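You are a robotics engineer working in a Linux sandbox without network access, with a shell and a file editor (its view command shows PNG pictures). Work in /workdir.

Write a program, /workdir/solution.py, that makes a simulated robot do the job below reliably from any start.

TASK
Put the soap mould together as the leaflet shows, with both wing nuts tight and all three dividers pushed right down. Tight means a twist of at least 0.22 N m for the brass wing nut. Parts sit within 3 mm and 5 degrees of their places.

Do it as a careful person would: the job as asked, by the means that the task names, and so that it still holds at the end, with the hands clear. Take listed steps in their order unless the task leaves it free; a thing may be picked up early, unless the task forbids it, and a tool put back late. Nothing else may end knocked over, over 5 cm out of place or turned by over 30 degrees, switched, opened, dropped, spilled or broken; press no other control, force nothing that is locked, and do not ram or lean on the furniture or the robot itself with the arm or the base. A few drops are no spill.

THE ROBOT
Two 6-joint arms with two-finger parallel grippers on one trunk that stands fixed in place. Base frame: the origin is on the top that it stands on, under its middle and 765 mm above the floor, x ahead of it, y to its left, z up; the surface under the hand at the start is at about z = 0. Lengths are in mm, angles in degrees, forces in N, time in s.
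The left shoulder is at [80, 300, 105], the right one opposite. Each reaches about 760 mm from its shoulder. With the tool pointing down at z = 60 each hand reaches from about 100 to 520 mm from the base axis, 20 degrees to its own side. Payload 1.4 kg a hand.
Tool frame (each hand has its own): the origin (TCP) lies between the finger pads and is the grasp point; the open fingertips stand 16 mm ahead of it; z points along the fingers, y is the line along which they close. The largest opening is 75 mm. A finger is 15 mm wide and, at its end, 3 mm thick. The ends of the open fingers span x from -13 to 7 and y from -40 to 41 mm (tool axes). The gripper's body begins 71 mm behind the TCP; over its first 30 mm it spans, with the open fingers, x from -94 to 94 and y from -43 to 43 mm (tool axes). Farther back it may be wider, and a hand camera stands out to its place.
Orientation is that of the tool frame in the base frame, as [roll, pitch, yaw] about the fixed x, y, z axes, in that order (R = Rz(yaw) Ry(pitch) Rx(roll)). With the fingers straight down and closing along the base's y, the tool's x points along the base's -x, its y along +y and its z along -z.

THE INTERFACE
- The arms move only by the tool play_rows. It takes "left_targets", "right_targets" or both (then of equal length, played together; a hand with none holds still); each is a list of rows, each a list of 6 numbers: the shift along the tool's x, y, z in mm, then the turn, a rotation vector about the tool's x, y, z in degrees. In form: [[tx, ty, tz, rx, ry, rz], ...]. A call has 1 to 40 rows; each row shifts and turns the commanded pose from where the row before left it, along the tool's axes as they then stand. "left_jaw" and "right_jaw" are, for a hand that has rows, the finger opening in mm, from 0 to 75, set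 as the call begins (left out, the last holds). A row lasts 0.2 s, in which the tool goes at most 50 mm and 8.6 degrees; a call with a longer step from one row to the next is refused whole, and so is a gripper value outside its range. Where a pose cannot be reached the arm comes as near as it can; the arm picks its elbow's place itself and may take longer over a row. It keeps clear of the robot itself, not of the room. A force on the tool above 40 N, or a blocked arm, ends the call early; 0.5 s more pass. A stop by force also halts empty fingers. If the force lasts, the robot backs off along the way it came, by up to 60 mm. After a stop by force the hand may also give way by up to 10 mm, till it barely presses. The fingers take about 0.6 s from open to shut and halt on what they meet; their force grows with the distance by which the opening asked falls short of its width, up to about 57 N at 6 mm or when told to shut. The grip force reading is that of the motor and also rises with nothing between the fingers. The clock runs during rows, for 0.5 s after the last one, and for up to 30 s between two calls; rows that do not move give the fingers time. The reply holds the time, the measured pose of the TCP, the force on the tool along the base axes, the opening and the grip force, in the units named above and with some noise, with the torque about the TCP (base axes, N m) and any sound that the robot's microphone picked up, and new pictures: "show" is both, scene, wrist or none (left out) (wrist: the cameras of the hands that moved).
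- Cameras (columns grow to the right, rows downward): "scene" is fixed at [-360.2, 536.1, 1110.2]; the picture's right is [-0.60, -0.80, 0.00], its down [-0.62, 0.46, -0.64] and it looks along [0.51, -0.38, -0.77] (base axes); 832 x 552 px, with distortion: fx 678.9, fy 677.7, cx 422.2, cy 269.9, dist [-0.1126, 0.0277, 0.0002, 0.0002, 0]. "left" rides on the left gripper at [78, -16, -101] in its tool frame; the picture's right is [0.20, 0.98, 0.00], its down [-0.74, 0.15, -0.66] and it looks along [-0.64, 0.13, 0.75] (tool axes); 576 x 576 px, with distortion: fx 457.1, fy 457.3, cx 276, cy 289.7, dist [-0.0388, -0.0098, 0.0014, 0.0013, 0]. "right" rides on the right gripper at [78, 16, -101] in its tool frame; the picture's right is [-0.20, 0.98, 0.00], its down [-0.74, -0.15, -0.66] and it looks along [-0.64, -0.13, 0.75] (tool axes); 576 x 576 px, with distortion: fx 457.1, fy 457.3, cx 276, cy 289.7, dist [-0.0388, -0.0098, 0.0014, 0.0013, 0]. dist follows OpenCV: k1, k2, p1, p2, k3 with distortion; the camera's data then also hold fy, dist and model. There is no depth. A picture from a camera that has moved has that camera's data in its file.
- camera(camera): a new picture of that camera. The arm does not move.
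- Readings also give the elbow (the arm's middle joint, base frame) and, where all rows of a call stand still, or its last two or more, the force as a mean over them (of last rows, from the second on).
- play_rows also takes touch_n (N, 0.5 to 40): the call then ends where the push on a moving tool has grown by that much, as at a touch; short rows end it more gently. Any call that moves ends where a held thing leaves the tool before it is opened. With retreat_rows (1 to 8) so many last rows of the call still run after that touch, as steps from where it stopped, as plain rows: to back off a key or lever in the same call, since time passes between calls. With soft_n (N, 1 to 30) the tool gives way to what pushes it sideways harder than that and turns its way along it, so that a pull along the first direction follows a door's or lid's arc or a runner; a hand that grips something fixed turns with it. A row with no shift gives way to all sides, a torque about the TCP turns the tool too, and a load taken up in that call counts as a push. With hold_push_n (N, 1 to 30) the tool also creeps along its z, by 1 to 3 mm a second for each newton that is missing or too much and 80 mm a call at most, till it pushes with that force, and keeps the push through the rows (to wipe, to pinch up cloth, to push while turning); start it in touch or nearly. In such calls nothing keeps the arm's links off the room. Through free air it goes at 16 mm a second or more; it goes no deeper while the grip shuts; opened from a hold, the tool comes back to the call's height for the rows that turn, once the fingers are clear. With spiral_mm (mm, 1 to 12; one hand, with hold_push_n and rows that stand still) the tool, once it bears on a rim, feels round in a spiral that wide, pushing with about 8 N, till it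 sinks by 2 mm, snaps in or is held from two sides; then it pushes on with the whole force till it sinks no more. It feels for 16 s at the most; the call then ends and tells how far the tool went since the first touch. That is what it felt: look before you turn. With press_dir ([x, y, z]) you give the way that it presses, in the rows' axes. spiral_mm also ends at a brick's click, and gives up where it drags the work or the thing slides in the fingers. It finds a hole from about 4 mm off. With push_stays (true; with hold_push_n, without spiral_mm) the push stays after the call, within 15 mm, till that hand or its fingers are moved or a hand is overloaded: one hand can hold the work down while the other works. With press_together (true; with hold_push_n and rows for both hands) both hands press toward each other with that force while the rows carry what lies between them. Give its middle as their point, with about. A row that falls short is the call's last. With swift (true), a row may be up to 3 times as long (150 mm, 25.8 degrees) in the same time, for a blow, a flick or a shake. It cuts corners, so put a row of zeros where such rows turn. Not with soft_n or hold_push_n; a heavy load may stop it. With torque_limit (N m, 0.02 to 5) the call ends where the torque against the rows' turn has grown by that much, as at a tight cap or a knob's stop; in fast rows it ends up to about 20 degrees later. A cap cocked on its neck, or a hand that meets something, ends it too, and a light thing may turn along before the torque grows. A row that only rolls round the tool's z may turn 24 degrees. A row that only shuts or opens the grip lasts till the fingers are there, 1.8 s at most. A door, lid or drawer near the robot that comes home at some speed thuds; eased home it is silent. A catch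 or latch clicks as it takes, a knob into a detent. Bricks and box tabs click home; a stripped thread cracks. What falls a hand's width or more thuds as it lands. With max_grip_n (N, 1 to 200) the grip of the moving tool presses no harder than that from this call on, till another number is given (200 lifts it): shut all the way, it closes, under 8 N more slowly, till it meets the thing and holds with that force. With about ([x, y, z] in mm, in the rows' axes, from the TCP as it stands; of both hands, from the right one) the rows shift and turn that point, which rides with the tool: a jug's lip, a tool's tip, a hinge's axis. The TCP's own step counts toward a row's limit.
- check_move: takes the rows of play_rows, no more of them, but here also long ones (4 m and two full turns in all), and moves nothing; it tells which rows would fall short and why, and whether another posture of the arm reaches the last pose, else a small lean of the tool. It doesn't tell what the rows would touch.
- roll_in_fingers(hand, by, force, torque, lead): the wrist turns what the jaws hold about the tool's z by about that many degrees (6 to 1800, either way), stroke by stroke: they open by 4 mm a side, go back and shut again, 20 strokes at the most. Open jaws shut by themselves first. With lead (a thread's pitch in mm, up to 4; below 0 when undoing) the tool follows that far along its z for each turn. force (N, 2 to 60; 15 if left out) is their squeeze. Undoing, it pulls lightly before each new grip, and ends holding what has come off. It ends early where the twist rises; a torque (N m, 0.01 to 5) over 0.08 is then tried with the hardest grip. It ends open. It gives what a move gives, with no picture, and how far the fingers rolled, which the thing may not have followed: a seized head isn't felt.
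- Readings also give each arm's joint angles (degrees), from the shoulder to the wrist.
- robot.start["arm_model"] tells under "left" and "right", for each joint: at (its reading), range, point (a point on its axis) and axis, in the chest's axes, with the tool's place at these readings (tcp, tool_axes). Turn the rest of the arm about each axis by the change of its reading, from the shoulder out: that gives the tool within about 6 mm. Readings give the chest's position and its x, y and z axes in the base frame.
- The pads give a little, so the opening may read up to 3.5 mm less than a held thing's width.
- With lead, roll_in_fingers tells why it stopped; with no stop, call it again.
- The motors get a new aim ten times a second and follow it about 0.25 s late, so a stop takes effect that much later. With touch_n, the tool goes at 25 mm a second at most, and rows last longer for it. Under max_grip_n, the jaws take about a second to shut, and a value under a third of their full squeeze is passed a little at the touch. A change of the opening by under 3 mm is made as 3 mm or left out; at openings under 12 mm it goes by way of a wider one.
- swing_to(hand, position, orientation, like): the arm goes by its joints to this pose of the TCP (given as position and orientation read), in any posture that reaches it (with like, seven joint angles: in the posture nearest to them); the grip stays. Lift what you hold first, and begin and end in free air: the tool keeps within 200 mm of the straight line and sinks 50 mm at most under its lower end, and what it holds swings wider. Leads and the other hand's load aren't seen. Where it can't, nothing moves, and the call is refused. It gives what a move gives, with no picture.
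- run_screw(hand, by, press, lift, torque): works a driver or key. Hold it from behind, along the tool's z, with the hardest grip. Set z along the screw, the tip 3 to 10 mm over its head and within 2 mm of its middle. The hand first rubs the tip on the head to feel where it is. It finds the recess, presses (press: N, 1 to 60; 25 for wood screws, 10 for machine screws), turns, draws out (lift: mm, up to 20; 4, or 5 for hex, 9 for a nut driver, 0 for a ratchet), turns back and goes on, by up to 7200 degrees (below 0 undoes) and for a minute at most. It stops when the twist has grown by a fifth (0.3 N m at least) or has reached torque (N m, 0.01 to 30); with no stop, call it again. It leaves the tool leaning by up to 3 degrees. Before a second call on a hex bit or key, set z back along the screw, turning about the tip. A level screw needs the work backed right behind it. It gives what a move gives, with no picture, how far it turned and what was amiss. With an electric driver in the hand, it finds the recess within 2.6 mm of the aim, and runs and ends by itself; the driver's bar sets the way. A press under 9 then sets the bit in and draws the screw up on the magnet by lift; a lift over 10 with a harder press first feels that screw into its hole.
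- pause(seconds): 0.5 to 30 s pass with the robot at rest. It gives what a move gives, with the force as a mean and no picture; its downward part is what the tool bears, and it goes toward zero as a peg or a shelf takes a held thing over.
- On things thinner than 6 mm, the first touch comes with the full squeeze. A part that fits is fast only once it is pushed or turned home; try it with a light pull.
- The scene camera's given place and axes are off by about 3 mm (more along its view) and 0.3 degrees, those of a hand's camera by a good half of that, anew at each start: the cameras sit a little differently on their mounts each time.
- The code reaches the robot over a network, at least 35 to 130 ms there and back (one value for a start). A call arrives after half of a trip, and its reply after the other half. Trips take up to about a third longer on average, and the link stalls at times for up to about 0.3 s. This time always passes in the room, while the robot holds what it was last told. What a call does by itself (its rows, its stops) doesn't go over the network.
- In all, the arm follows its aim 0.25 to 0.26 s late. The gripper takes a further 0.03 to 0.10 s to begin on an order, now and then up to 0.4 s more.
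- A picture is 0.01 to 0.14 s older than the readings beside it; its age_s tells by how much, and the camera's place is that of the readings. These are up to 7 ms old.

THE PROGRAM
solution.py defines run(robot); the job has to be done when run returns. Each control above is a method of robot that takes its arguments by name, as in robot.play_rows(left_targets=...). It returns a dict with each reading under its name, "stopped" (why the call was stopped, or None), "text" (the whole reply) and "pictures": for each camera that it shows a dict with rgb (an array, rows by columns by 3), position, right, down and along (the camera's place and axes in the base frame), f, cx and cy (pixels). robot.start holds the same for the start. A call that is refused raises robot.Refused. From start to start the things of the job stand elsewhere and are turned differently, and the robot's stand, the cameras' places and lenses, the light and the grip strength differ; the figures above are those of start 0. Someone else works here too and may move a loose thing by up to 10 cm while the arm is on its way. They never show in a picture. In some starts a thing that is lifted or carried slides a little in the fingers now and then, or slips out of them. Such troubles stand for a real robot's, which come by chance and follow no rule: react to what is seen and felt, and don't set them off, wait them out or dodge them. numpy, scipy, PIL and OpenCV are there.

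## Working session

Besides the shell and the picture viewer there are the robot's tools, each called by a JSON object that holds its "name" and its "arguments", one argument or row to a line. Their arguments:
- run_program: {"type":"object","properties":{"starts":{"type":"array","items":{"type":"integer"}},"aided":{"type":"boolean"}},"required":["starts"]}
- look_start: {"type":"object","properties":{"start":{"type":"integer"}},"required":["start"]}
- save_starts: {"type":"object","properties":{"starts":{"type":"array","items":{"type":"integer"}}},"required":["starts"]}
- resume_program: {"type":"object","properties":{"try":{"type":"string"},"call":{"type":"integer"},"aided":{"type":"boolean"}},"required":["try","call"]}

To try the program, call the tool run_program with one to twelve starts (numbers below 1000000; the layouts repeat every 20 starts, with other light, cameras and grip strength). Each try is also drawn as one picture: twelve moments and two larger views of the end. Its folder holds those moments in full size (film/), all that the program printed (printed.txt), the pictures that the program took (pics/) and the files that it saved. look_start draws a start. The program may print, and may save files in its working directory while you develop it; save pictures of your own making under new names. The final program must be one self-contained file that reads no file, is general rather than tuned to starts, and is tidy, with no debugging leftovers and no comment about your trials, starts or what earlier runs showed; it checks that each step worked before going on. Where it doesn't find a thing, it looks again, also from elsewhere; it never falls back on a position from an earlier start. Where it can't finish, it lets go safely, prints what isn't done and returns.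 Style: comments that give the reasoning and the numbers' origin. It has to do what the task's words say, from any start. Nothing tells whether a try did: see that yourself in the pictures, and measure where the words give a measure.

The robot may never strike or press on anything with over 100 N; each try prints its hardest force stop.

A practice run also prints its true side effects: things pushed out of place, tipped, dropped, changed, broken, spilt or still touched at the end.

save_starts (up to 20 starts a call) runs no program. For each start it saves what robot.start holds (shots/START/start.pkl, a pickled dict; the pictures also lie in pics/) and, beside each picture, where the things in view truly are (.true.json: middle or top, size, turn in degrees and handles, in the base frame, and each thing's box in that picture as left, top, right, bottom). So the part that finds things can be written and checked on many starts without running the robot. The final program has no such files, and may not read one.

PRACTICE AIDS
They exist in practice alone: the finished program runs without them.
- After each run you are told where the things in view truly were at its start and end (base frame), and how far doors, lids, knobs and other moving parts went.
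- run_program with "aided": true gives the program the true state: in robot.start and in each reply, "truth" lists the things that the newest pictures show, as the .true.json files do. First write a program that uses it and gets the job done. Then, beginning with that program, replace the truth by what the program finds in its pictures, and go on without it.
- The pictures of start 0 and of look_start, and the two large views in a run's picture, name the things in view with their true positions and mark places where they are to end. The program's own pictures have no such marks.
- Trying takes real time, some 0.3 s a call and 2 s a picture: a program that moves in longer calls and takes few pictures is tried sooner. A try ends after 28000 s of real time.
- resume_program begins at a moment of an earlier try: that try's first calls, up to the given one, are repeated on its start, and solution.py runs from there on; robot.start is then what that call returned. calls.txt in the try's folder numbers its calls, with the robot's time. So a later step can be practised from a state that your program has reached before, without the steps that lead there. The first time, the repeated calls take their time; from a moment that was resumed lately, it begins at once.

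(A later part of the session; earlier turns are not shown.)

View /workdir/v/m4.png

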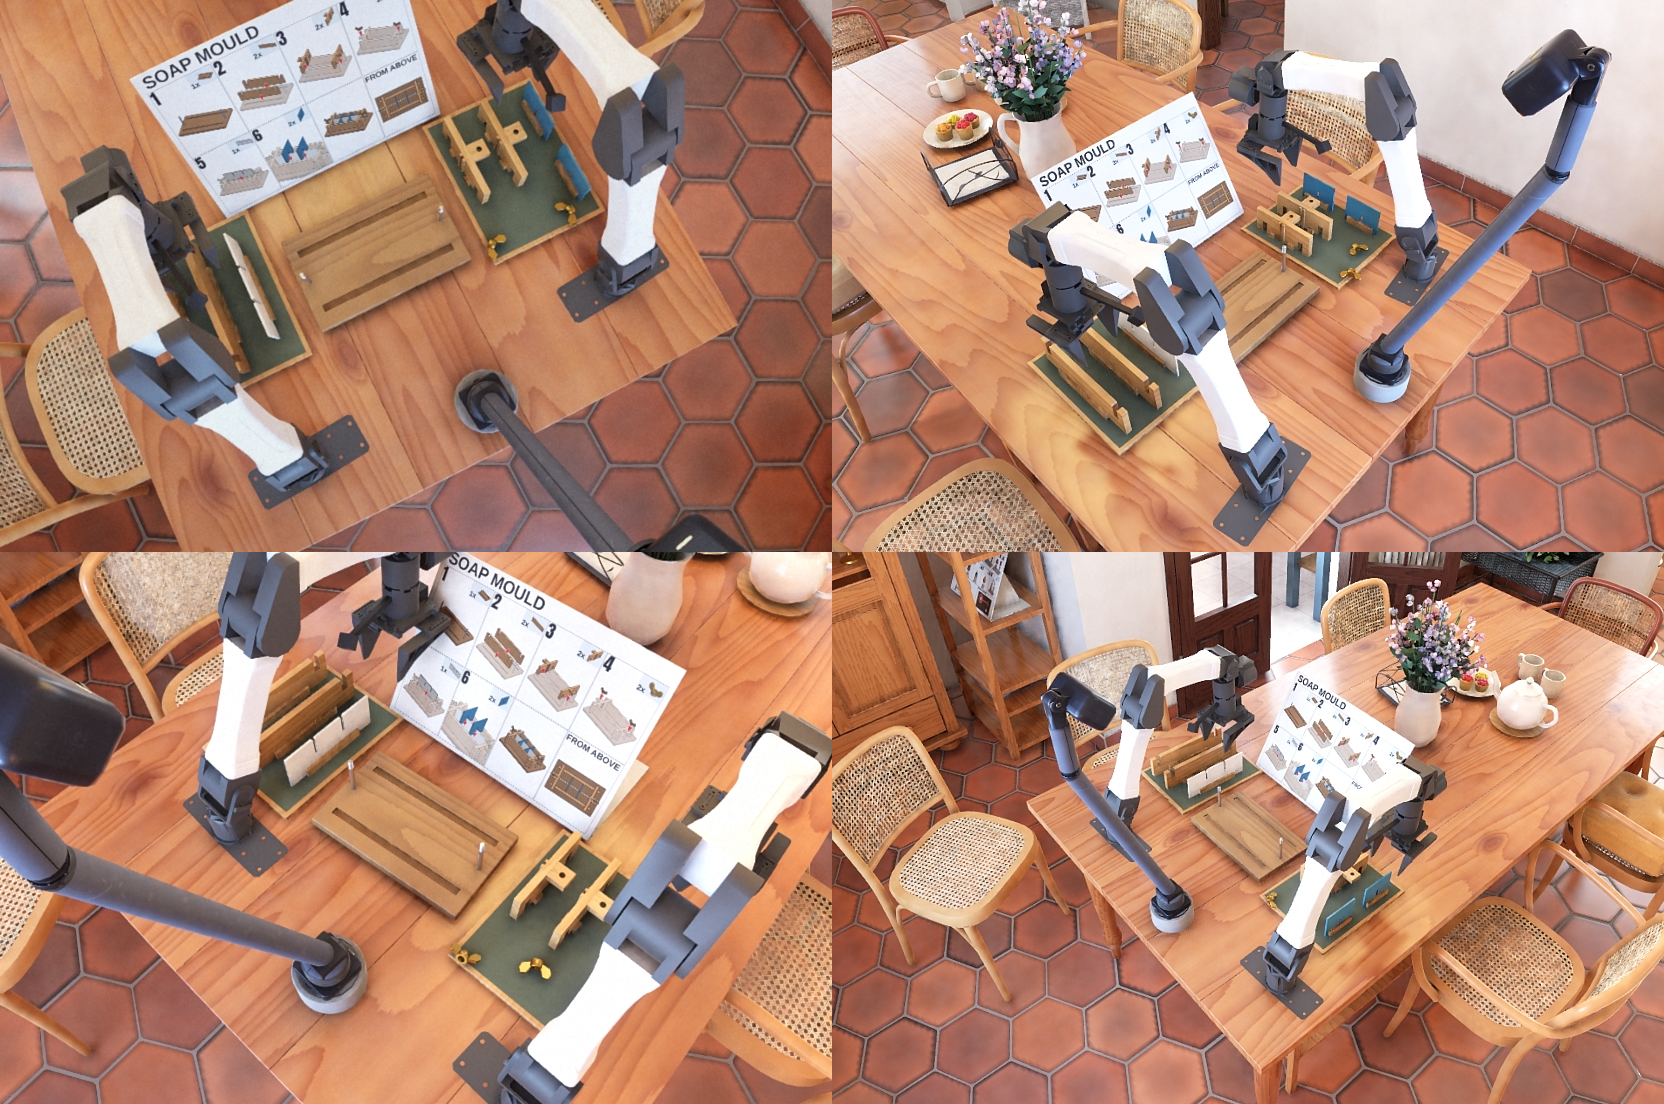

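```bash
mkdir -p /workdir/dev; cd /workdir; cat > dev/lib0.py <<'EOF'
import numpy as np, pickle, json
from scipy.spatial.transform import Rotation as Rot

def pose(p=(0,0,0),R=None):
    T=np.eye(4); T[:3,3]=p
    if R is not None: T[:3,:3]=R
    return T
def rot(axis,deg):
    a=np.array({'x':(1,0,0),'y':(0,1,0),'z':(0,0,1)}[axis] if isinstance(axis,str) else axis,float)
    return Rot.from_rotvec(a/np.linalg.norm(a)*np.radians(deg)).as_matrix()
def rotvec(R): return np.degrees(Rot.from_matrix(R).as_rotvec())
def fromvec(v): return Rot.from_rotvec(np.radians(v)).as_matrix()
inv=np.linalg.inv
DOWN=np.diag([-1.,1,-1])
def down(p,yaw=0,pitch=0,roll=0):
    # pitch>0: fingers swing away from the camera side (forward)
    return pose(p,rot('z',yaw)@rot('y',-pitch)@rot('x',roll)@DOWN)
def read(r,h):
    return pose(r[h+'_position'],Rot.from_euler('xyz',r[h+'_orientation'],degrees=True).as_matrix())
J=[0,1,3,4,5,6]
class Kin:
    def __init__(s,start,h):
        m=start['arm_model'][h]
        s.q0=np.array(m['at'])[J]; s.lim=np.array(m['range'])[J]
        c=np.array(start['chest position'])
        s.p=np.array(m['point'])[J]+c; a=np.array(m['axis'])[J]; s.a=a/np.linalg.norm(a,axis=1)[:,None]
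        s.T0=pose(np.array(m['tcp'])+c,Rot.from_matrix(np.array(m['tool_axes']).T).as_matrix())
    def fk(s,q,jac=False):
        T=np.eye(4); P=[];A=[]
        for i in range(6):
            P.append(T[:3,:3]@s.p[i]+T[:3,3]);A.append(T[:3,:3]@s.a[i])
            R=fromvec(s.a[i]*(q[i]-s.q0[i]))
            T=T@pose(s.p[i]-R@s.p[i],R)
        T=T@s.T0
        if not jac: return T
        P=np.array(P);A=np.array(A)
        return T,np.vstack([np.cross(A,T[:3,3]-P).T*np.pi/180,A.T])
    def ik(s,T,q=None):
        q=s.q0.copy() if q is None else np.array(q,float)
        for it in range(60):
            F,Jm=s.fk(q,True)
            e=np.r_[T[:3,3]-F[:3,3],rotvec(T[:3,:3]@F[:3,:3].T)]
            if np.abs(e).max()<1e-2: break
            d=np.linalg.solve(Jm.T@Jm+1e-3*np.eye(6),Jm.T@e)
            q+=d*min(1,20/np.abs(d).max())
        margin=np.minimum(q-s.lim[:,0],s.lim[:,1]-q).min()
        return q,(margin if np.abs(e).max()<0.5 else -99)
CAM={'left':([78,-16,-101],[0.20,0.98,0],[-0.74,0.15,-0.66],[-0.64,0.13,0.75]),'right':([78,16,-101],[-0.20,0.98,0],[-0.74,-0.15,-0.66],[-0.64,-0.13,0.75])}
def camT(h):
    p,r,d,a=CAM[h]; return pose(p,Rot.from_matrix(np.array([r,d,a]).T).as_matrix())
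def look(h,target,dist,yaw,pitch,roll=0,px=(0,-0.25)):
    R=down((0,0,0),yaw,pitch,roll)[:3,:3]; C=camT(h)
    ray=np.array([px[0],px[1],1.]);ray/=np.linalg.norm(ray)
    v=C[:3,3]+C[:3,:3]@ray*dist
    return pose(np.array(target)-R@v,R)
class Arm:
    def __init__(s,robot,h):
        s.robot=robot;s.h=h;s.r=robot.start;s.cmd=read(s.r,h);s.kin=Kin(robot.start,h);s.log=[]
    def rows(s,T,step=30,turn=7):
        D=inv(s.cmd)@T; v=rotvec(D[:3,:3])
        n=max(1,int(np.ceil(max(np.linalg.norm(D[:3,3])/step,np.linalg.norm(v)/turn))))
        out=[];prev=np.eye(4)
        for i in range(1,n+1):
            c=pose(D[:3,3]*i/n,fromvec(v*i/n)); d=inv(prev)@c; prev=c
            out.append([float(x) for x in np.r_[d[:3,3],rotvec(d[:3,:3])]])
        return out
    def go(s,T,step=30,turn=7,still=1,**kw):
        rows=s.rows(T,step,turn)+[[0.]*6]*still
        if 'jaw' in kw: kw[s.h+'_jaw']=kw.pop('jaw')
        while rows:
            s.r=s.robot.play_rows(**{s.h+'_targets':rows[:40]},**kw); rows=rows[40:]
        s.cmd=T.copy(); s.show()
        return s.r
    def show(s):
        M=read(s.r,s.h)
        print(s.h,'t',s.r['time_s'],'cmd',s.cmd[:3,3].round(1),'err',(M[:3,3]-s.cmd[:3,3]).round(1),rotvec(M[:3,:3]@s.cmd[:3,:3].T).round(1),'F',s.r[s.h+'_force'],'q',[s.r[s.h+'_joint angles'][j] for j in J],'open',s.r[s.h+'_opening'],s.r['stopped'] or '')
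        s.log.append(dict(cmd=s.cmd.copy(),r={k:v for k,v in s.r.items() if k!='pictures'}))
    def snap(s,name):
        r=s.robot.camera(camera=s.h)
        pickle.dump(dict(r=r,last=s.log[-1] if s.log else None,hand=s.h),open(name+'.pkl','wb'))
        return r
EOF
cat > dev/e1.py <<'EOF'
def run(robot):
    L=Arm(robot,'left');R=Arm(robot,'right')
    print(robot.start.get('truth'))
    for i in range(3): L.go(L.cmd)
    print(L.r['text']); print(L.r.keys())
    T=L.cmd.copy()
    for d in ([0,0,20],[0,0,0],[-20,0,0],[0,0,0],[0,20,0],[0,0,0],[0,1,0],[0,2,0],[0,3,0],[0,4,0],[0,5,0],[0,5,1],[0,5,2],[0,5,3],[0,5,4],[0,5,5],[0,5,6]):
        L.go(pose(d)@T)
    def view(A,name,*a,**k):
        T=look(A.h,*a,**k); q,m=A.kin.ik(T); print(name,T[:3,3].round(),q.round(),round(m))
        if m>0 and T[2,3]>115:
            A.go(T); r=A.snap(name); return r
    L.go(down((330,300,190),0,20))
    r=view(L,'leaf1',(520,120,130),300,-15,25)
    print(r['text'],r.keys())
    view(L,'leaf2',(520,20,130),330,-35,25)
    view(L,'base1',(294,11,16),330,-90,5)
    view(L,'base2',(294,11,16),330,-50,5)
    view(L,'base3',(294,11,16),330,-20,5)
    L.go(down((300,300,190),0,20))
    view(L,'lb1',(309,292,30),340,0,5)
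    view(L,'lb2',(309,292,30),300,-70,0)
    view(L,'lb3',(309,292,30),300,70,0)
    L.go(down((300,330,170),0,20))
    R.go(down((330,-300,190),0,20))
    view(R,'leaf3',(520,-60,130),300,25,25)
    view(R,'rb1',(338,-268,30),330,0,5)
    view(R,'rb2',(360,-268,30),270,70,0)
    view(R,'rb3',(360,-268,30),270,-70,0)
    view(R,'nut1',(230,-205,17),230,60,0)
    view(R,'nut2',(230,-205,17),230,-60,0)
    pickle.dump((L.log,R.log),open('logs.pkl','wb'))
EOF
cat dev/lib0.py dev/e1.py > solution.py
python3 - <<'EOF'
import sys; sys.path.insert(0,'/workdir/dev')
from lib0 import *
st=pickle.load(open('/workdir/shots/0/start.pkl','rb'))
K={h:Kin(st,h) for h in('left','right')}
for h,a in [('left',((520,120,130),300,-15,25)),('left',((520,20,130),330,-35,25)),('left',((294,11,16),330,-90,5)),('left',((294,11,16),330,-50,5)),('left',((294,11,16),330,-20,5)),('left',((309,292,30),340,0,5)),('left',((309,292,30),300,-70,0)),('left',((309,292,30),300,70,0)),('right',((520,-60,130),300,25,25)),('right',((338,-268,30),330,0,5)),('right',((360,-268,30),270,70,0)),('right',((360,-268,30),270,-70,0)),('right',((230,-205,17),230,60,0)),('right',((230,-205,17),230,-60,0))]:
    T=look(h,*a);q,m=K[h].ik(T);print(h,a,T[:3,3].round(),q.round(),round(m))
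EOF
```

```text
left ((520, 120, 130), 300, -15, 25) [400. 140. 257.] [26. 19. 52. 85. 95. 10.] 3
left ((520, 20, 130), 330, -35, 25) [394.  91. 276.] [32. 31. 27. 97. 89. -3.] -9
left ((294, 11, 16), 330, -90, 5) [280.  97. 202.] [ 47.  13.  72.  92.  87. -43.] -4
left ((294, 11, 16), 330, -50, 5) [228.  68. 202.] [54. 11. 74. 90. 90.  4.] -2
left ((294, 11, 16), 330, -20, 5) [209.  27. 202.] [58. 16. 68. 92. 93. 38.] -4
left ((309, 292, 30), 340, 0, 5) [218. 277. 225.] [  7. -14.  93.  96.  91.   7.] -8
left ((309, 292, 30), 300, -70, 0) [279. 341. 196.] [  0.  -6.  94.  92.  90. -70.] -4
left ((309, 292, 30), 300, 70, 0) [300. 236. 196.] [ 5. -1. 90. 92. 90. 75.] -4
right ((520, -60, 130), 300, 25, 25) [ 406. -101.  257.] [30. 26. 41. 88. 92.  5.] 0
right ((338, -268, 30), 330, 0, 5) [ 252. -254.  216.] [12. -8. 90. 93. 91. 12.] -5
right ((360, -268, 30), 270, 70, 0) [ 337. -305.  169.] [  7.   6.  89.  86.  90. -63.] 2
right ((360, -268, 30), 270, -70, 0) [ 354. -225.  169.] [ 6.  9. 85. 86. 90. 76.] 2
right ((230, -205, 17), 230, 60, 0) [ 213. -224.  121.] [ 33. -14. 118.  76.  90. -27.] 12
right ((230, -205, 17), 230, -60, 0) [ 222. -181.  121.] [ 24. -16. 119.  77.  90.  84.] 11
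```

```bash
cd /workdir; python3 - <<'EOF'
s=open('dev/e1.py').read()
s=s.replace("""        T=look(A.h,*a,**k); q,m=A.kin.ik(T); print(name,T[:3,3].round(),q.round(),round(m))
""","""        a=list(a)
        for i in range(12):
            T=look(A.h,*a,**k); q,m=A.kin.ik(T)
            if m>2: break
            a[3]+=3
        print(name,a,T[:3,3].round(),q.round(),round(m))
""")
open('dev/e1.py','w').write(s)
EOF
cat dev/lib0.py dev/e1.py > solution.py
```

```text
(no output)
```

{"name": "run_program", "arguments": {
  "starts": [0],
  "aided": true
}}

```text
start 0: the program ran to its end; ended at 63 s after 48 calls; force stops 0; side effects: none; picture: runs/002_start0/film.png
truly, at the start (base frame, mm): soap mould base middle [294.0, 11.0, 46.0], turned -87.0 degrees; soap mould side middle [306.0, 361.0, 38.0], turned 3.0 degrees; soap mould end middle [375.0, -204.0, 36.0], turned -87.0 degrees; short soap divider middle [282.0, -349.0, 42.0], turned 3.0 degrees; soap mould side middle [310.0, 292.0, 38.0], turned 3.0 degrees; soap mould end middle [378.0, -274.0, 36.0], turned -87.0 degrees; short soap divider middle [407.0, -342.0, 42.0], turned 3.0 degrees; long soap divider middle [313.0, 222.0, 42.0], turned 3.0 degrees; brass wing nut middle [224.0, -171.0, 16.0], turned 41.0 degrees; brass wing nut middle [235.0, -241.0, 17.0], turned -167.0 degrees; right soap mould parts board middle [338.0, -268.0, 12.0], turned -87.0 degrees; left soap mould parts board middle [309.0, 292.0, 12.0], turned -87.0 degrees; soap mould leaflet middle [564.0, 24.0, 133.0], turned -86.0 degrees
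truly, at the end (base frame, mm): soap mould base middle [294.0, 11.0, 46.0], turned -87.0 degrees; soap mould side middle [306.0, 361.0, 38.0], turned 3.0 degrees; soap mould end middle [375.0, -204.0, 36.0], turned -87.0 degrees; short soap divider middle [282.0, -349.0, 42.0], turned 3.0 degrees; soap mould side middle [310.0, 292.0, 38.0], turned 3.0 degrees; soap mould end middle [378.0, -274.0, 36.0], turned -87.0 degrees; short soap divider middle [407.0, -342.0, 42.0], turned 3.0 degrees; long soap divider middle [313.0, 222.0, 42.0], turned 3.0 degrees; brass wing nut middle [224.0, -171.0, 16.0], turned 41.0 degrees; brass wing nut middle [235.0, -241.0, 17.0], turned -167.0 degrees; left soap mould parts board middle [309.0, 292.0, 12.0], turned -87.0 degrees; right soap mould parts board middle [338.0, -268.0, 12.0], turned -87.0 degrees; soap mould leaflet middle [564.0, 24.0, 133.0], turned -86.0 degrees
q [53.9, 5.5, 81.4, 84.8, 90.1, 3.5] open 75.0 
base3 [(294, 11, 16), 330, -20, 11] [191.  34. 192.] [62.  7. 81. 84. 97. 42.] 4
left t 32.4 cmd [190.9  33.7 192.1] err [-0.1 -0.6  1.3] [-0.3  0.1 -0.5] F [-0.8, 2.2, -3.0] q [62.2, 7.0, 80.4, 84.1, 97.1, 41.3] open 75.0 
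left t 35.4 cmd [300. 300. 190.] err [-1.   1.  -0.5] [0.3 0.3 0.6] F [-2.2, 0.2, -0.3] q [0.1, -13.8, 101.6, 72.4, 90.5, 0.5] open 75.0 
lb1 [(309, 292, 30), 340, 0, 23] [162. 277. 187.] [ 16. -44. 116.  85.  96.  15.] 3
left t 37.2 cmd [162.4 277.1 187. ] err [-0.2 -3.2  0.2] [-0.2  0.  -0.2] F [1.4, 0.6, 2.7] q [18.2, -43.6, 116.4, 85.2, 96.8, 16.8] open 75.0 
lb2 [(309, 292, 30), 300, -70, 36] [251. 417. 139.] [ -44.   -3.  105.   92.   60. -118.] -4
lb3 [(309, 292, 30), 300, 70, 36] [273. 159. 139.] [ 45.   4.  98.  93. 120. 119.] -5
left t 39.2 cmd [300. 330. 170.] err [-2.4  0.3 -2.5] [0.2 0.2 0.3] F [-2.3, -1.6, -1.6] q [-7.5, -14.9, 107.6, 67.6, 87.7, -6.9] open 75.0 
right t 40.6 cmd [ 330. -300.  190.] err [-1.4  0.   0.9] [ 0.1  0.3 -0.4] F [2.3, 1.4, 3.0] q [-0.1, -7.5, 96.3, 71.5, 90.0, 0.3] open 75.0 
leaf3 [(520, -60, 130), 300, 25, 28] [ 400. -104.  251.] [31. 18. 56. 79. 93.  5.] 9
right t 43.0 cmd [ 399.9 -103.6  250.5] err [-0.3  0.4  2. ] [ 0.4 -0.   0.1] F [-4.5, -2.6, -3.9] q [30.5, 17.9, 55.1, 78.9, 92.2, 4.9] open 75.0 
rb1 [(338, -268, 30), 330, 0, 14] [ 224. -254.  200.] [ 15. -22. 104.  85.  94.  15.] 3
right t 45.6 cmd [ 224.3 -254.   200.4] err [1.9 0.1 0.5] [-0.  -0.4 -0.1] F [1.1, 1.5, 1.5] q [15.4, -21.8, 103.5, 84.4, 93.8, 15.1] open 75.0 
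rb2 [(360, -268, 30), 270, 70, 0] [ 337. -305.  169.] [  7.   6.  89.  86.  90. -63.] 2
right t 48.7 cmd [ 337.5 -304.9  169.4] err [0.2 0.  0.2] [ 0.5 -0.2 -0.1] F [1.4, 0.8, 1.1] q [6.9, 5.6, 88.5, 85.8, 89.6, -63.1] open 75.0 
rb3 [(360, -268, 30), 270, -70, 3] [ 351. -218.  167.] [ 9.  8. 86. 85. 93. 79.] 3
right t 53.9 cmd [ 351.  -218.5  167. ] err [ 0.9  0.5 -0. ] [0.3 0.2 0.3] F [4.1, -0.1, 2.5] q [8.9, 8.6, 85.4, 85.6, 92.6, 78.6] open 75.0 
nut1 [(230, -205, 17), 230, 60, 0] [ 213. -224.  121.] [ 33. -14. 118.  76.  90. -27.] 12
right t 58.6 cmd [ 213.5 -223.8  120.8] err [-0.8 -1.1  0.4] [ 0.1 -0.1 -0.1] F [2.2, 1.0, 0.2] q [32.9, -14.1, 117.7, 76.3, 89.9, -27.0] open 75.0 
nut2 [(230, -205, 17), 230, -60, 0] [ 222. -181.  121.] [ 24. -16. 119.  77.  90.  84.] 11
right t 63.1 cmd [ 222.  -181.3  120.8] err [ 0.2 -0.1  0.6] [ 0.3 -0.4  0.4] F [2.5, -0.2, 1.9] q [23.5, -16.1, 119.1, 76.4, 89.9, 83.1] open 75.0
```

```bash
cd /workdir; ls runs/002_start0 runs/002_start0/pics; head -c 9000 runs/002_start0/printed.txt | cut -c1-400; head -20 runs/002_start0/calls.txt | cut -c1-200
```

```text
runs/002_start0:
base1.pkl
base2.pkl
base3.pkl
calls.txt
film
film.png
lb1.pkl
leaf1.pkl
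leaf2.pkl
leaf3.pkl
logs.pkl
nut1.pkl
nut2.pkl
pics
printed.txt
rb1.pkl
rb2.pkl
rb3.pkl
solution.py

runs/002_start0/pics:
000_left.json
000_left.png
000_right.json
000_right.png
000_scene.json
000_scene.png
027_left.json
027_left.png
030_left.json
030_left.png
032_left.json
032_left.png
034_left.json
034_left.png
037_left.json
037_left.png
040_left.json
040_left.png
045_right.json
045_right.png
048_right.json
048_right.png
050_right.json
050_right.png
053_right.json
053_right.png
055_right.json
055_right.png
058_right.json
058_right.png
[{'name': 'soap mould base', 'centre': [294.0, 11.0, 46.0], 'size': [280.0, 170.0, 92.0], 'yaw': -87.0, 'tilt': 0, 'foot_top_z': [0.0, 92.0]}, {'name': 'soap mould side', 'centre': [306.0, 361.0, 38.0], 'size': [240.0, 12.0, 60.0], 'yaw': 3.0, 'tilt': 0, 'foot_top_z': [8.0, 68.0]}, {'name': 'soap mould end', 'centre': [375.0, -204.0, 36.0], 'size': [47.0, 150.0, 56.0], 'yaw': -87.0, 'tilt': 0, 'fo
left t 1.0 cmd [398.6 297.3 134.5] err [ 0.  -0.1  0. ] [-0.1 -0.  -0. ] F [-0.7, 0.5, -0.7] q [0.3, 25.0, 71.9, 83.0, 89.6, 0.5] open 75.0 
left t 2.1 cmd [398.6 297.3 134.5] err [ 0.  -0.1  0. ] [-0.1 -0.  -0. ] F [-0.4, 0.3, -0.8] q [0.3, 25.0, 71.9, 83.0, 89.6, 0.5] open 75.0 
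left t 3.1 cmd [398.6 297.3 134.5] err [ 0.  -0.1  0. ] [-0.1 -0.  -0. ] F [0.7, 0.4, -1.0] q [0.3, 25.0, 71.9, 83.0, 89.6, 0.5] open 75.0 
time_s: 3.1
left_position: [398.6, 297.2, 134.5]
left_orientation: [-179.6, 0.1, -179.8]
left_force: [0.7, 0.4, -1.0]
left_mean force: [-0.27, -0.42, -0.33]
left_wrist_torque: [0.0, 0.02, 0.0]
left_opening: 75.0
left_grip_force: 0.0
left_joint angles: [0.3, 25.0, 0.0, 71.9, 83.0, 89.6, 0.5]
left_elbow: [191.0, 299.1, 343.8]
right_position: [396.8, -297.4, 132.0]
right_orientation: [179.7, -0.1, 179.7]
right_force: [-0.6, 0.3, -0.6]
right_mean force: [-0.22, -0.05, 0.53]
right_wrist_torque: [-0.01, -0.01, 0.0]
right_opening: 75.0
right_grip_force: 0.2
right_joint angles: [0.2, 24.8, 0.0, 72.7, 82.6, 89.7, 0.5]
right_elbow: [190.9, -299.9, 345.1]
left joints allow a turn about the tool's z of: [120.0, -120.0]
chest position: [0.1, -0.0, 105.0]
chest axes: [[1.0, 0.0, 0.0], [0.0, 1.0, 0.0], [0.0, 0.0, 1.0]]
dict_keys(['stopped', 'text', 'time_s', 'left_position', 'left_orientation', 'left_force', 'left_mean force', 'left_wrist_torque', 'left_opening', 'left_grip_force', 'left_joint angles', 'left_elbow', 'right_position', 'right_orientation', 'right_force', 'right_mean force', 'right_wrist_torque', 'right_opening', 'right_grip_force', 'right_joint angles', 'right_elbow', "left joints allow a turn abo
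left t 4.1 cmd [398.6 297.3 154.5] err [-0.7  0.1 -0.9] [-0.1 -0.3  0.1] F [-5.4, 0.3, -2.4] q [0.2, 25.4, 66.8, 87.4, 89.6, 0.5] open 75.0 
left t 5.1 cmd [398.6 297.3 134.5] err [-1.1 -0.3 -2.3] [-0.1  0.3  0. ] F [5.1, -0.5, 1.7] q [0.3, 25.0, 72.4, 82.8, 89.6, 0.5] open 75.0 
left t 6.1 cmd [378.6 297.3 134.5] err [-1.5  0.  -1.8] [-0.1  0.3  0.1] F [4.7, 0.0, 2.2] q [0.2, 20.0, 79.3, 80.9, 89.6, 0.5] open 75.0 
left t 7.1 cmd [398.6 297.3 134.5] err [-0.1  0.1 -0.8] [-0.1 -0.3  0.1] F [-5.3, -0.1, -2.4] q [0.2, 24.7, 72.4, 82.6, 89.6, 0.5] open 75.0 
left t 8.2 cmd [398.6 317.3 134.5] err [-0.4  0.3 -0.6] [ 0.  -0.2  0.3] F [-3.3, -0.4, 0.4] q [-2.8, 24.8, 72.2, 82.7, 89.7, -2.3] open 75.0 
left t 9.2 cmd [398.6 297.3 134.5] err [ 0.4  0.7 -0.1] [-0.1 -0.2 -0.2] F [-5.1, 0.3, -2.5] q [0.1, 24.9, 71.9, 82.8, 89.6, 0.1] open 75.0 
left t 10.2 cmd [398.6 298.3 134.5] err [ 0.5 -0.4 -0.1] [-0.1 -0.3 -0.2] F [-5.6, 0.7, -2.6] q [0.1, 24.9, 71.9, 82.8, 89.6, 0.1] open 75.0 
left t 11.2 cmd [398.6 299.3 134.5] err [-0.1  0.1 -0.6] [-0.1 -0.2 -0.1] F [1.3, -0.2, 1.4] q [-0.1, 24.9, 72.1, 82.8, 89.6, 0.1] open 75.0 
left t 12.2 cmd [398.6 300.3 134.5] err [-0.3 -0.4 -0.5] [-0.1 -0.1 -0. ] F [1.0, -1.5, 0.6] q [-0.1, 24.9, 72.1, 82.8, 89.6, 0.1] open 75.0 
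left t 13.2 cmd [398.6 301.3 134.5] err [-0.2 -0.6 -0.4] [-0.1 -0.1  0.2] F [-2.9, 0.1, -1.3] q [-0.3, 24.9, 72.1, 82.8, 89.6, 0.1] open 75.0 
left t 14.2 cmd [398.6 302.3 134.5] err [ 0.  -0.7 -0.4] [ 0.  -0.1  0.2] F [-2.7, -1.1, -1.3] q [-0.5, 24.9, 72.1, 82.8, 89.7, 0.0] open 75.0 
left t 15.3 cmd [398.6 302.3 135.5] err [-0.5 -0.6 -1.2] [-0.  -0.   0.3] F [-1.4, 0.1, -1.7] q [-0.5, 24.9, 72.0, 83.0, 89.7, 0.0] open 75.0 
left t 16.3 cmd [398.6 302.3 136.5] err [-0.1 -0.7 -0.3] [ 0.  -0.2  0.2] F [-3.8, 0.0, -2.8] q [-0.4, 24.9, 71.6, 83.3, 89.7, 0.0] open 75.0 
left t 17.3 cmd [398.6 302.3 137.5] err [-0.3 -0.5 -0.8] [ 0.  -0.2  0.2] F [-2.8, -0.6, -2.1] q [-0.5, 24.9, 71.5, 83.4, 89.7, 0.0] open 75.0 
left t 18.3 cmd [398.6 302.3 138.5] err [ 0.1  0.4 -1. ] [ 0.  -0.3  0.3] F [-3.9, 0.1, -2.2] q [-0.6, 24.9, 71.2, 83.6, 89.7, -0.1] open 75.0 
left t 19.4 cmd [398.6 302.3 139.5] err [ 0.3  0.3 -0.5] [ 0.  -0.2  0.3] F [-2.3, -0.2, -1.0] q [-0.6, 25.0, 70.7, 83.9, 89.7, -0.1] open 75.0 
left t 20.4 cmd [398.6 302.3 140.5] err [-0.1  0.4 -0.8] [ 0.  -0.2  0.3] F [-4.1, -0.7, -2.7] q [-0.6, 25.0, 70.6, 84.1, 89.7, -0.1] open 75.0 
left t 21.8 cmd [330. 300. 190.] err [-1.  -0.6 -0.9] [-0.2  0.2 -0.2] F [3.4, -0.7, 2.3] q [0.0, -7.6, 96.8, 71.0, 89.8, -0.1] open 75.0 
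leaf1 [(520, 120, 130), 300, -15, 25] [400. 140. 257.] [26. 19. 52. 85. 95. 10.] 3
left t 24.0 cmd [400.5 140.4 257. ] err [ 0.  -0.8  1.5] [-0.3 -0.2 -0.5] F [-4.8, 2.1, -5.9] q [26.0, 18.5, 51.7, 84.8, 94.3, 9.6] open 75.0 
taken dict_keys(['stopped', 'text', 'taken', 'truth', 'pictures'])
leaf2 [(520, 20, 130), 330, -35, 28] [388.  96. 268.] [32. 19. 49. 84. 88. -3.] 4
left t 25.6 cmd [387.8  95.5 267.8] err [-0.9  0.3 -0.7] [0.  0.2 0.5] F [-3.7, 2.5, -4.7] q [31.7, 19.0, 49.5, 83.7, 88.6, -2.5] open 75.0 
base1 [(294, 11, 16), 330, -90, 11] [280. 116. 192.] [ 42.   5.  83.  85.  82. -48.] 3
left t 28.3 cmd [280.  115.7 192.1] err [ 0.9 -1.1 -0. ] [ 0.1 -0.3  0.5] F [4.1, -1.3, 2.8] q [41.8, 5.0, 82.8, 84.5, 82.1, -47.2] open 75.0 
base2 [(294, 11, 16), 330, -50, 8] [222.  75. 197.] [54.  6. 81. 85. 91.  4.] 3
left t 30.5 cmd [222.   75.  197.4] err [ 0.2 -1.1 -0.3] [-0.6  0.  -0.4] F [-1.7, 2.1, -2.5] q [53.9, 5.5, 81.4, 84.8, 90.1, 3.5] open 75.0 
base3 [(294, 11, 16), 330, -20, 11] [191.  34. 192.] [62.  7. 81. 84. 97. 42.] 4
left t 32.4 cmd [190.9  33.7 192.1] err [-0.1 -0.6  1.3] [-0.3  0.1 -0.5] F [-0.8, 2.2, -3.0] q [62.2, 7.0, 80.4, 84.1, 97.1, 41.3] open 75.0 
left t 35.4 cmd [300. 300. 190.] err [-1.   1.  -0.5] [0.3 0.3 0.6] F [-2.2, 0.2, -0.3] q [0.1, -13.8, 101.6, 72.4, 90.5, 0.5] open 75.0 
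lb1 [(309, 292, 30), 340, 0, 23] [162. 277. 187.] [ 16. -44. 116.  85.  96.  15.] 3
left t 37.2 cmd [162.4 277.1 187. ] err [-0.2 -3.2  0.2] [-0.2  0.  -0.2] F [1.4, 0.6, 2.7] q [18.2, -43.6, 116.4, 85.2, 96.8, 16.8] open 75.0 
lb2 [(309, 292, 30), 300, -70, 36] [251. 417. 139.] [ -44.   -3.  105.   92.   60. -118.] -4
lb3 [(309, 292, 30), 300, 70, 36] [273. 159. 139.] [ 45.   4.  98.  93. 120. 119.] -5
left t 39.2 cmd [300. 330. 170.] err [-2.4  0.3 -2.5] [0.2 0.2 0.3] F [-2.3, -1.6, -1.6] q [-7.5, -14.9, 107.6, 67.6, 87.7, -6.9] open 75.0 
right t 40.6 cmd [ 330. -300.  190.] err [-1.4  0.   0.9] [ 0.1  0.3 -0.4] F [2.3, 1.4, 3.0] q [-0.1, -7.5, 96.3, 71.5, 90.0, 0.3] open 75.0 
leaf3 [(520, -60, 130), 300, 25, 28] [ 400. -104.  251.] [31. 18. 56. 79. 93.  5.] 9
right t 43.0 cmd [ 399.9 -103.6  250.5] err [-0.3  0.4  2. ] [ 0.4 -0.   0.1] F [-4.5, -2.6, -3.9] q [30.5, 17.9, 55.1, 78.9, 92.2, 4.9] open 75.0 
rb1 [(338, -268, 30), 330, 0, 14] [ 224. -254.  200.] [ 15. -22. 104.  85.  94.  15.] 3
right t 45.6 cmd [ 224.3 -254.   200.4] err [1.9 0.1 0.5] [-0.  -0.4 -0.1] F [1.1, 1.5, 1.5] q [15.4, -21.8, 103.5, 84.4, 93.8, 15.1] open 75.0 
rb2 [(360, -268, 30), 270, 70, 0] [ 337. -305.  169.] [  7.   6.  89.  86.  90. -63.] 2
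right t 48.7 cmd [ 337.5 -304.9  169.4] err [0.2 0.  0.2] [ 0.5 -0.2 -0.1] F [1.4, 0.8, 1.1] q [6.9, 5.6, 88.5, 85.8, 89.6, -63.1] open 75.0 
rb3 [(360, -268, 30), 270, -70, 3] [ 351. -218.  167.] [ 9.  8. 86. 85. 93. 79.] 3
right t 53.9 cmd [ 351.  -218.5  167. ] err [ 0.9
1 1.0 s play_rows
2 2.1 s play_rows
3 3.1 s play_rows
4 4.1 s play_rows
5 5.1 s play_rows
6 6.1 s play_rows
7 7.1 s play_rows
8 8.2 s play_rows
9 9.2 s play_rows
10 10.2 s play_rows
11 11.2 s play_rows
12 12.2 s play_rows
13 13.2 s play_rows
14 14.2 s play_rows
15 15.3 s play_rows
16 16.3 s play_rows
17 17.3 s play_rows
18 18.3 s play_rows
19 19.4 s play_rows
20 20.4 s play_rows
```

```bash
cd /workdir; cat > dev/mont.py <<'EOF'
import sys,cv2,numpy as np
# mont.py out scale cols files... ; file may carry :x0,y0,x1,y1 and :r (rotate 180)
out,sc,cols=sys.argv[1],float(sys.argv[2]),int(sys.argv[3])
ims=[]
for f in sys.argv[4:]:
    parts=f.split(':'); im=cv2.imread(parts[0])
    for p in parts[1:]:
        if p=='r': im=im[::-1,::-1]
        else:
            x0,y0,x1,y1=map(int,p.split(',')); im=im[y0:y1,x0:x1]
    ims.append(cv2.resize(im,None,fx=sc,fy=sc,interpolation=cv2.INTER_CUBIC if sc>1 else cv2.INTER_AREA))
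H=max(i.shape[0] for i in ims);W=max(i.shape[1] for i in ims)
ims=[cv2.copyMakeBorder(i,0,H-i.shape[0],0,W-i.shape[1],cv2.BORDER_CONSTANT) for i in ims]
while len(ims)%cols: ims.append(np.zeros_like(ims[0]))
cv2.imwrite(out,np.vstack([np.hstack(ims[i:i+cols]) for i in range(0,len(ims),cols)]))
EOF
P=runs/002_start0/pics; python3 dev/mont.py v/a.png 1.6 2 $P/027_left.png:r $P/045_right.png:r; python3 dev/mont.py v/b.png 1 3 $P/032_left.png $P/034_left.png $P/040_left.png $P/048_right.png $P/050_right.png $P/053_right.png;  python3 dev/mont.py v/c.png 1.5 2 $P/055_right.png $P/058_right.png
```

```text
(no output)
```

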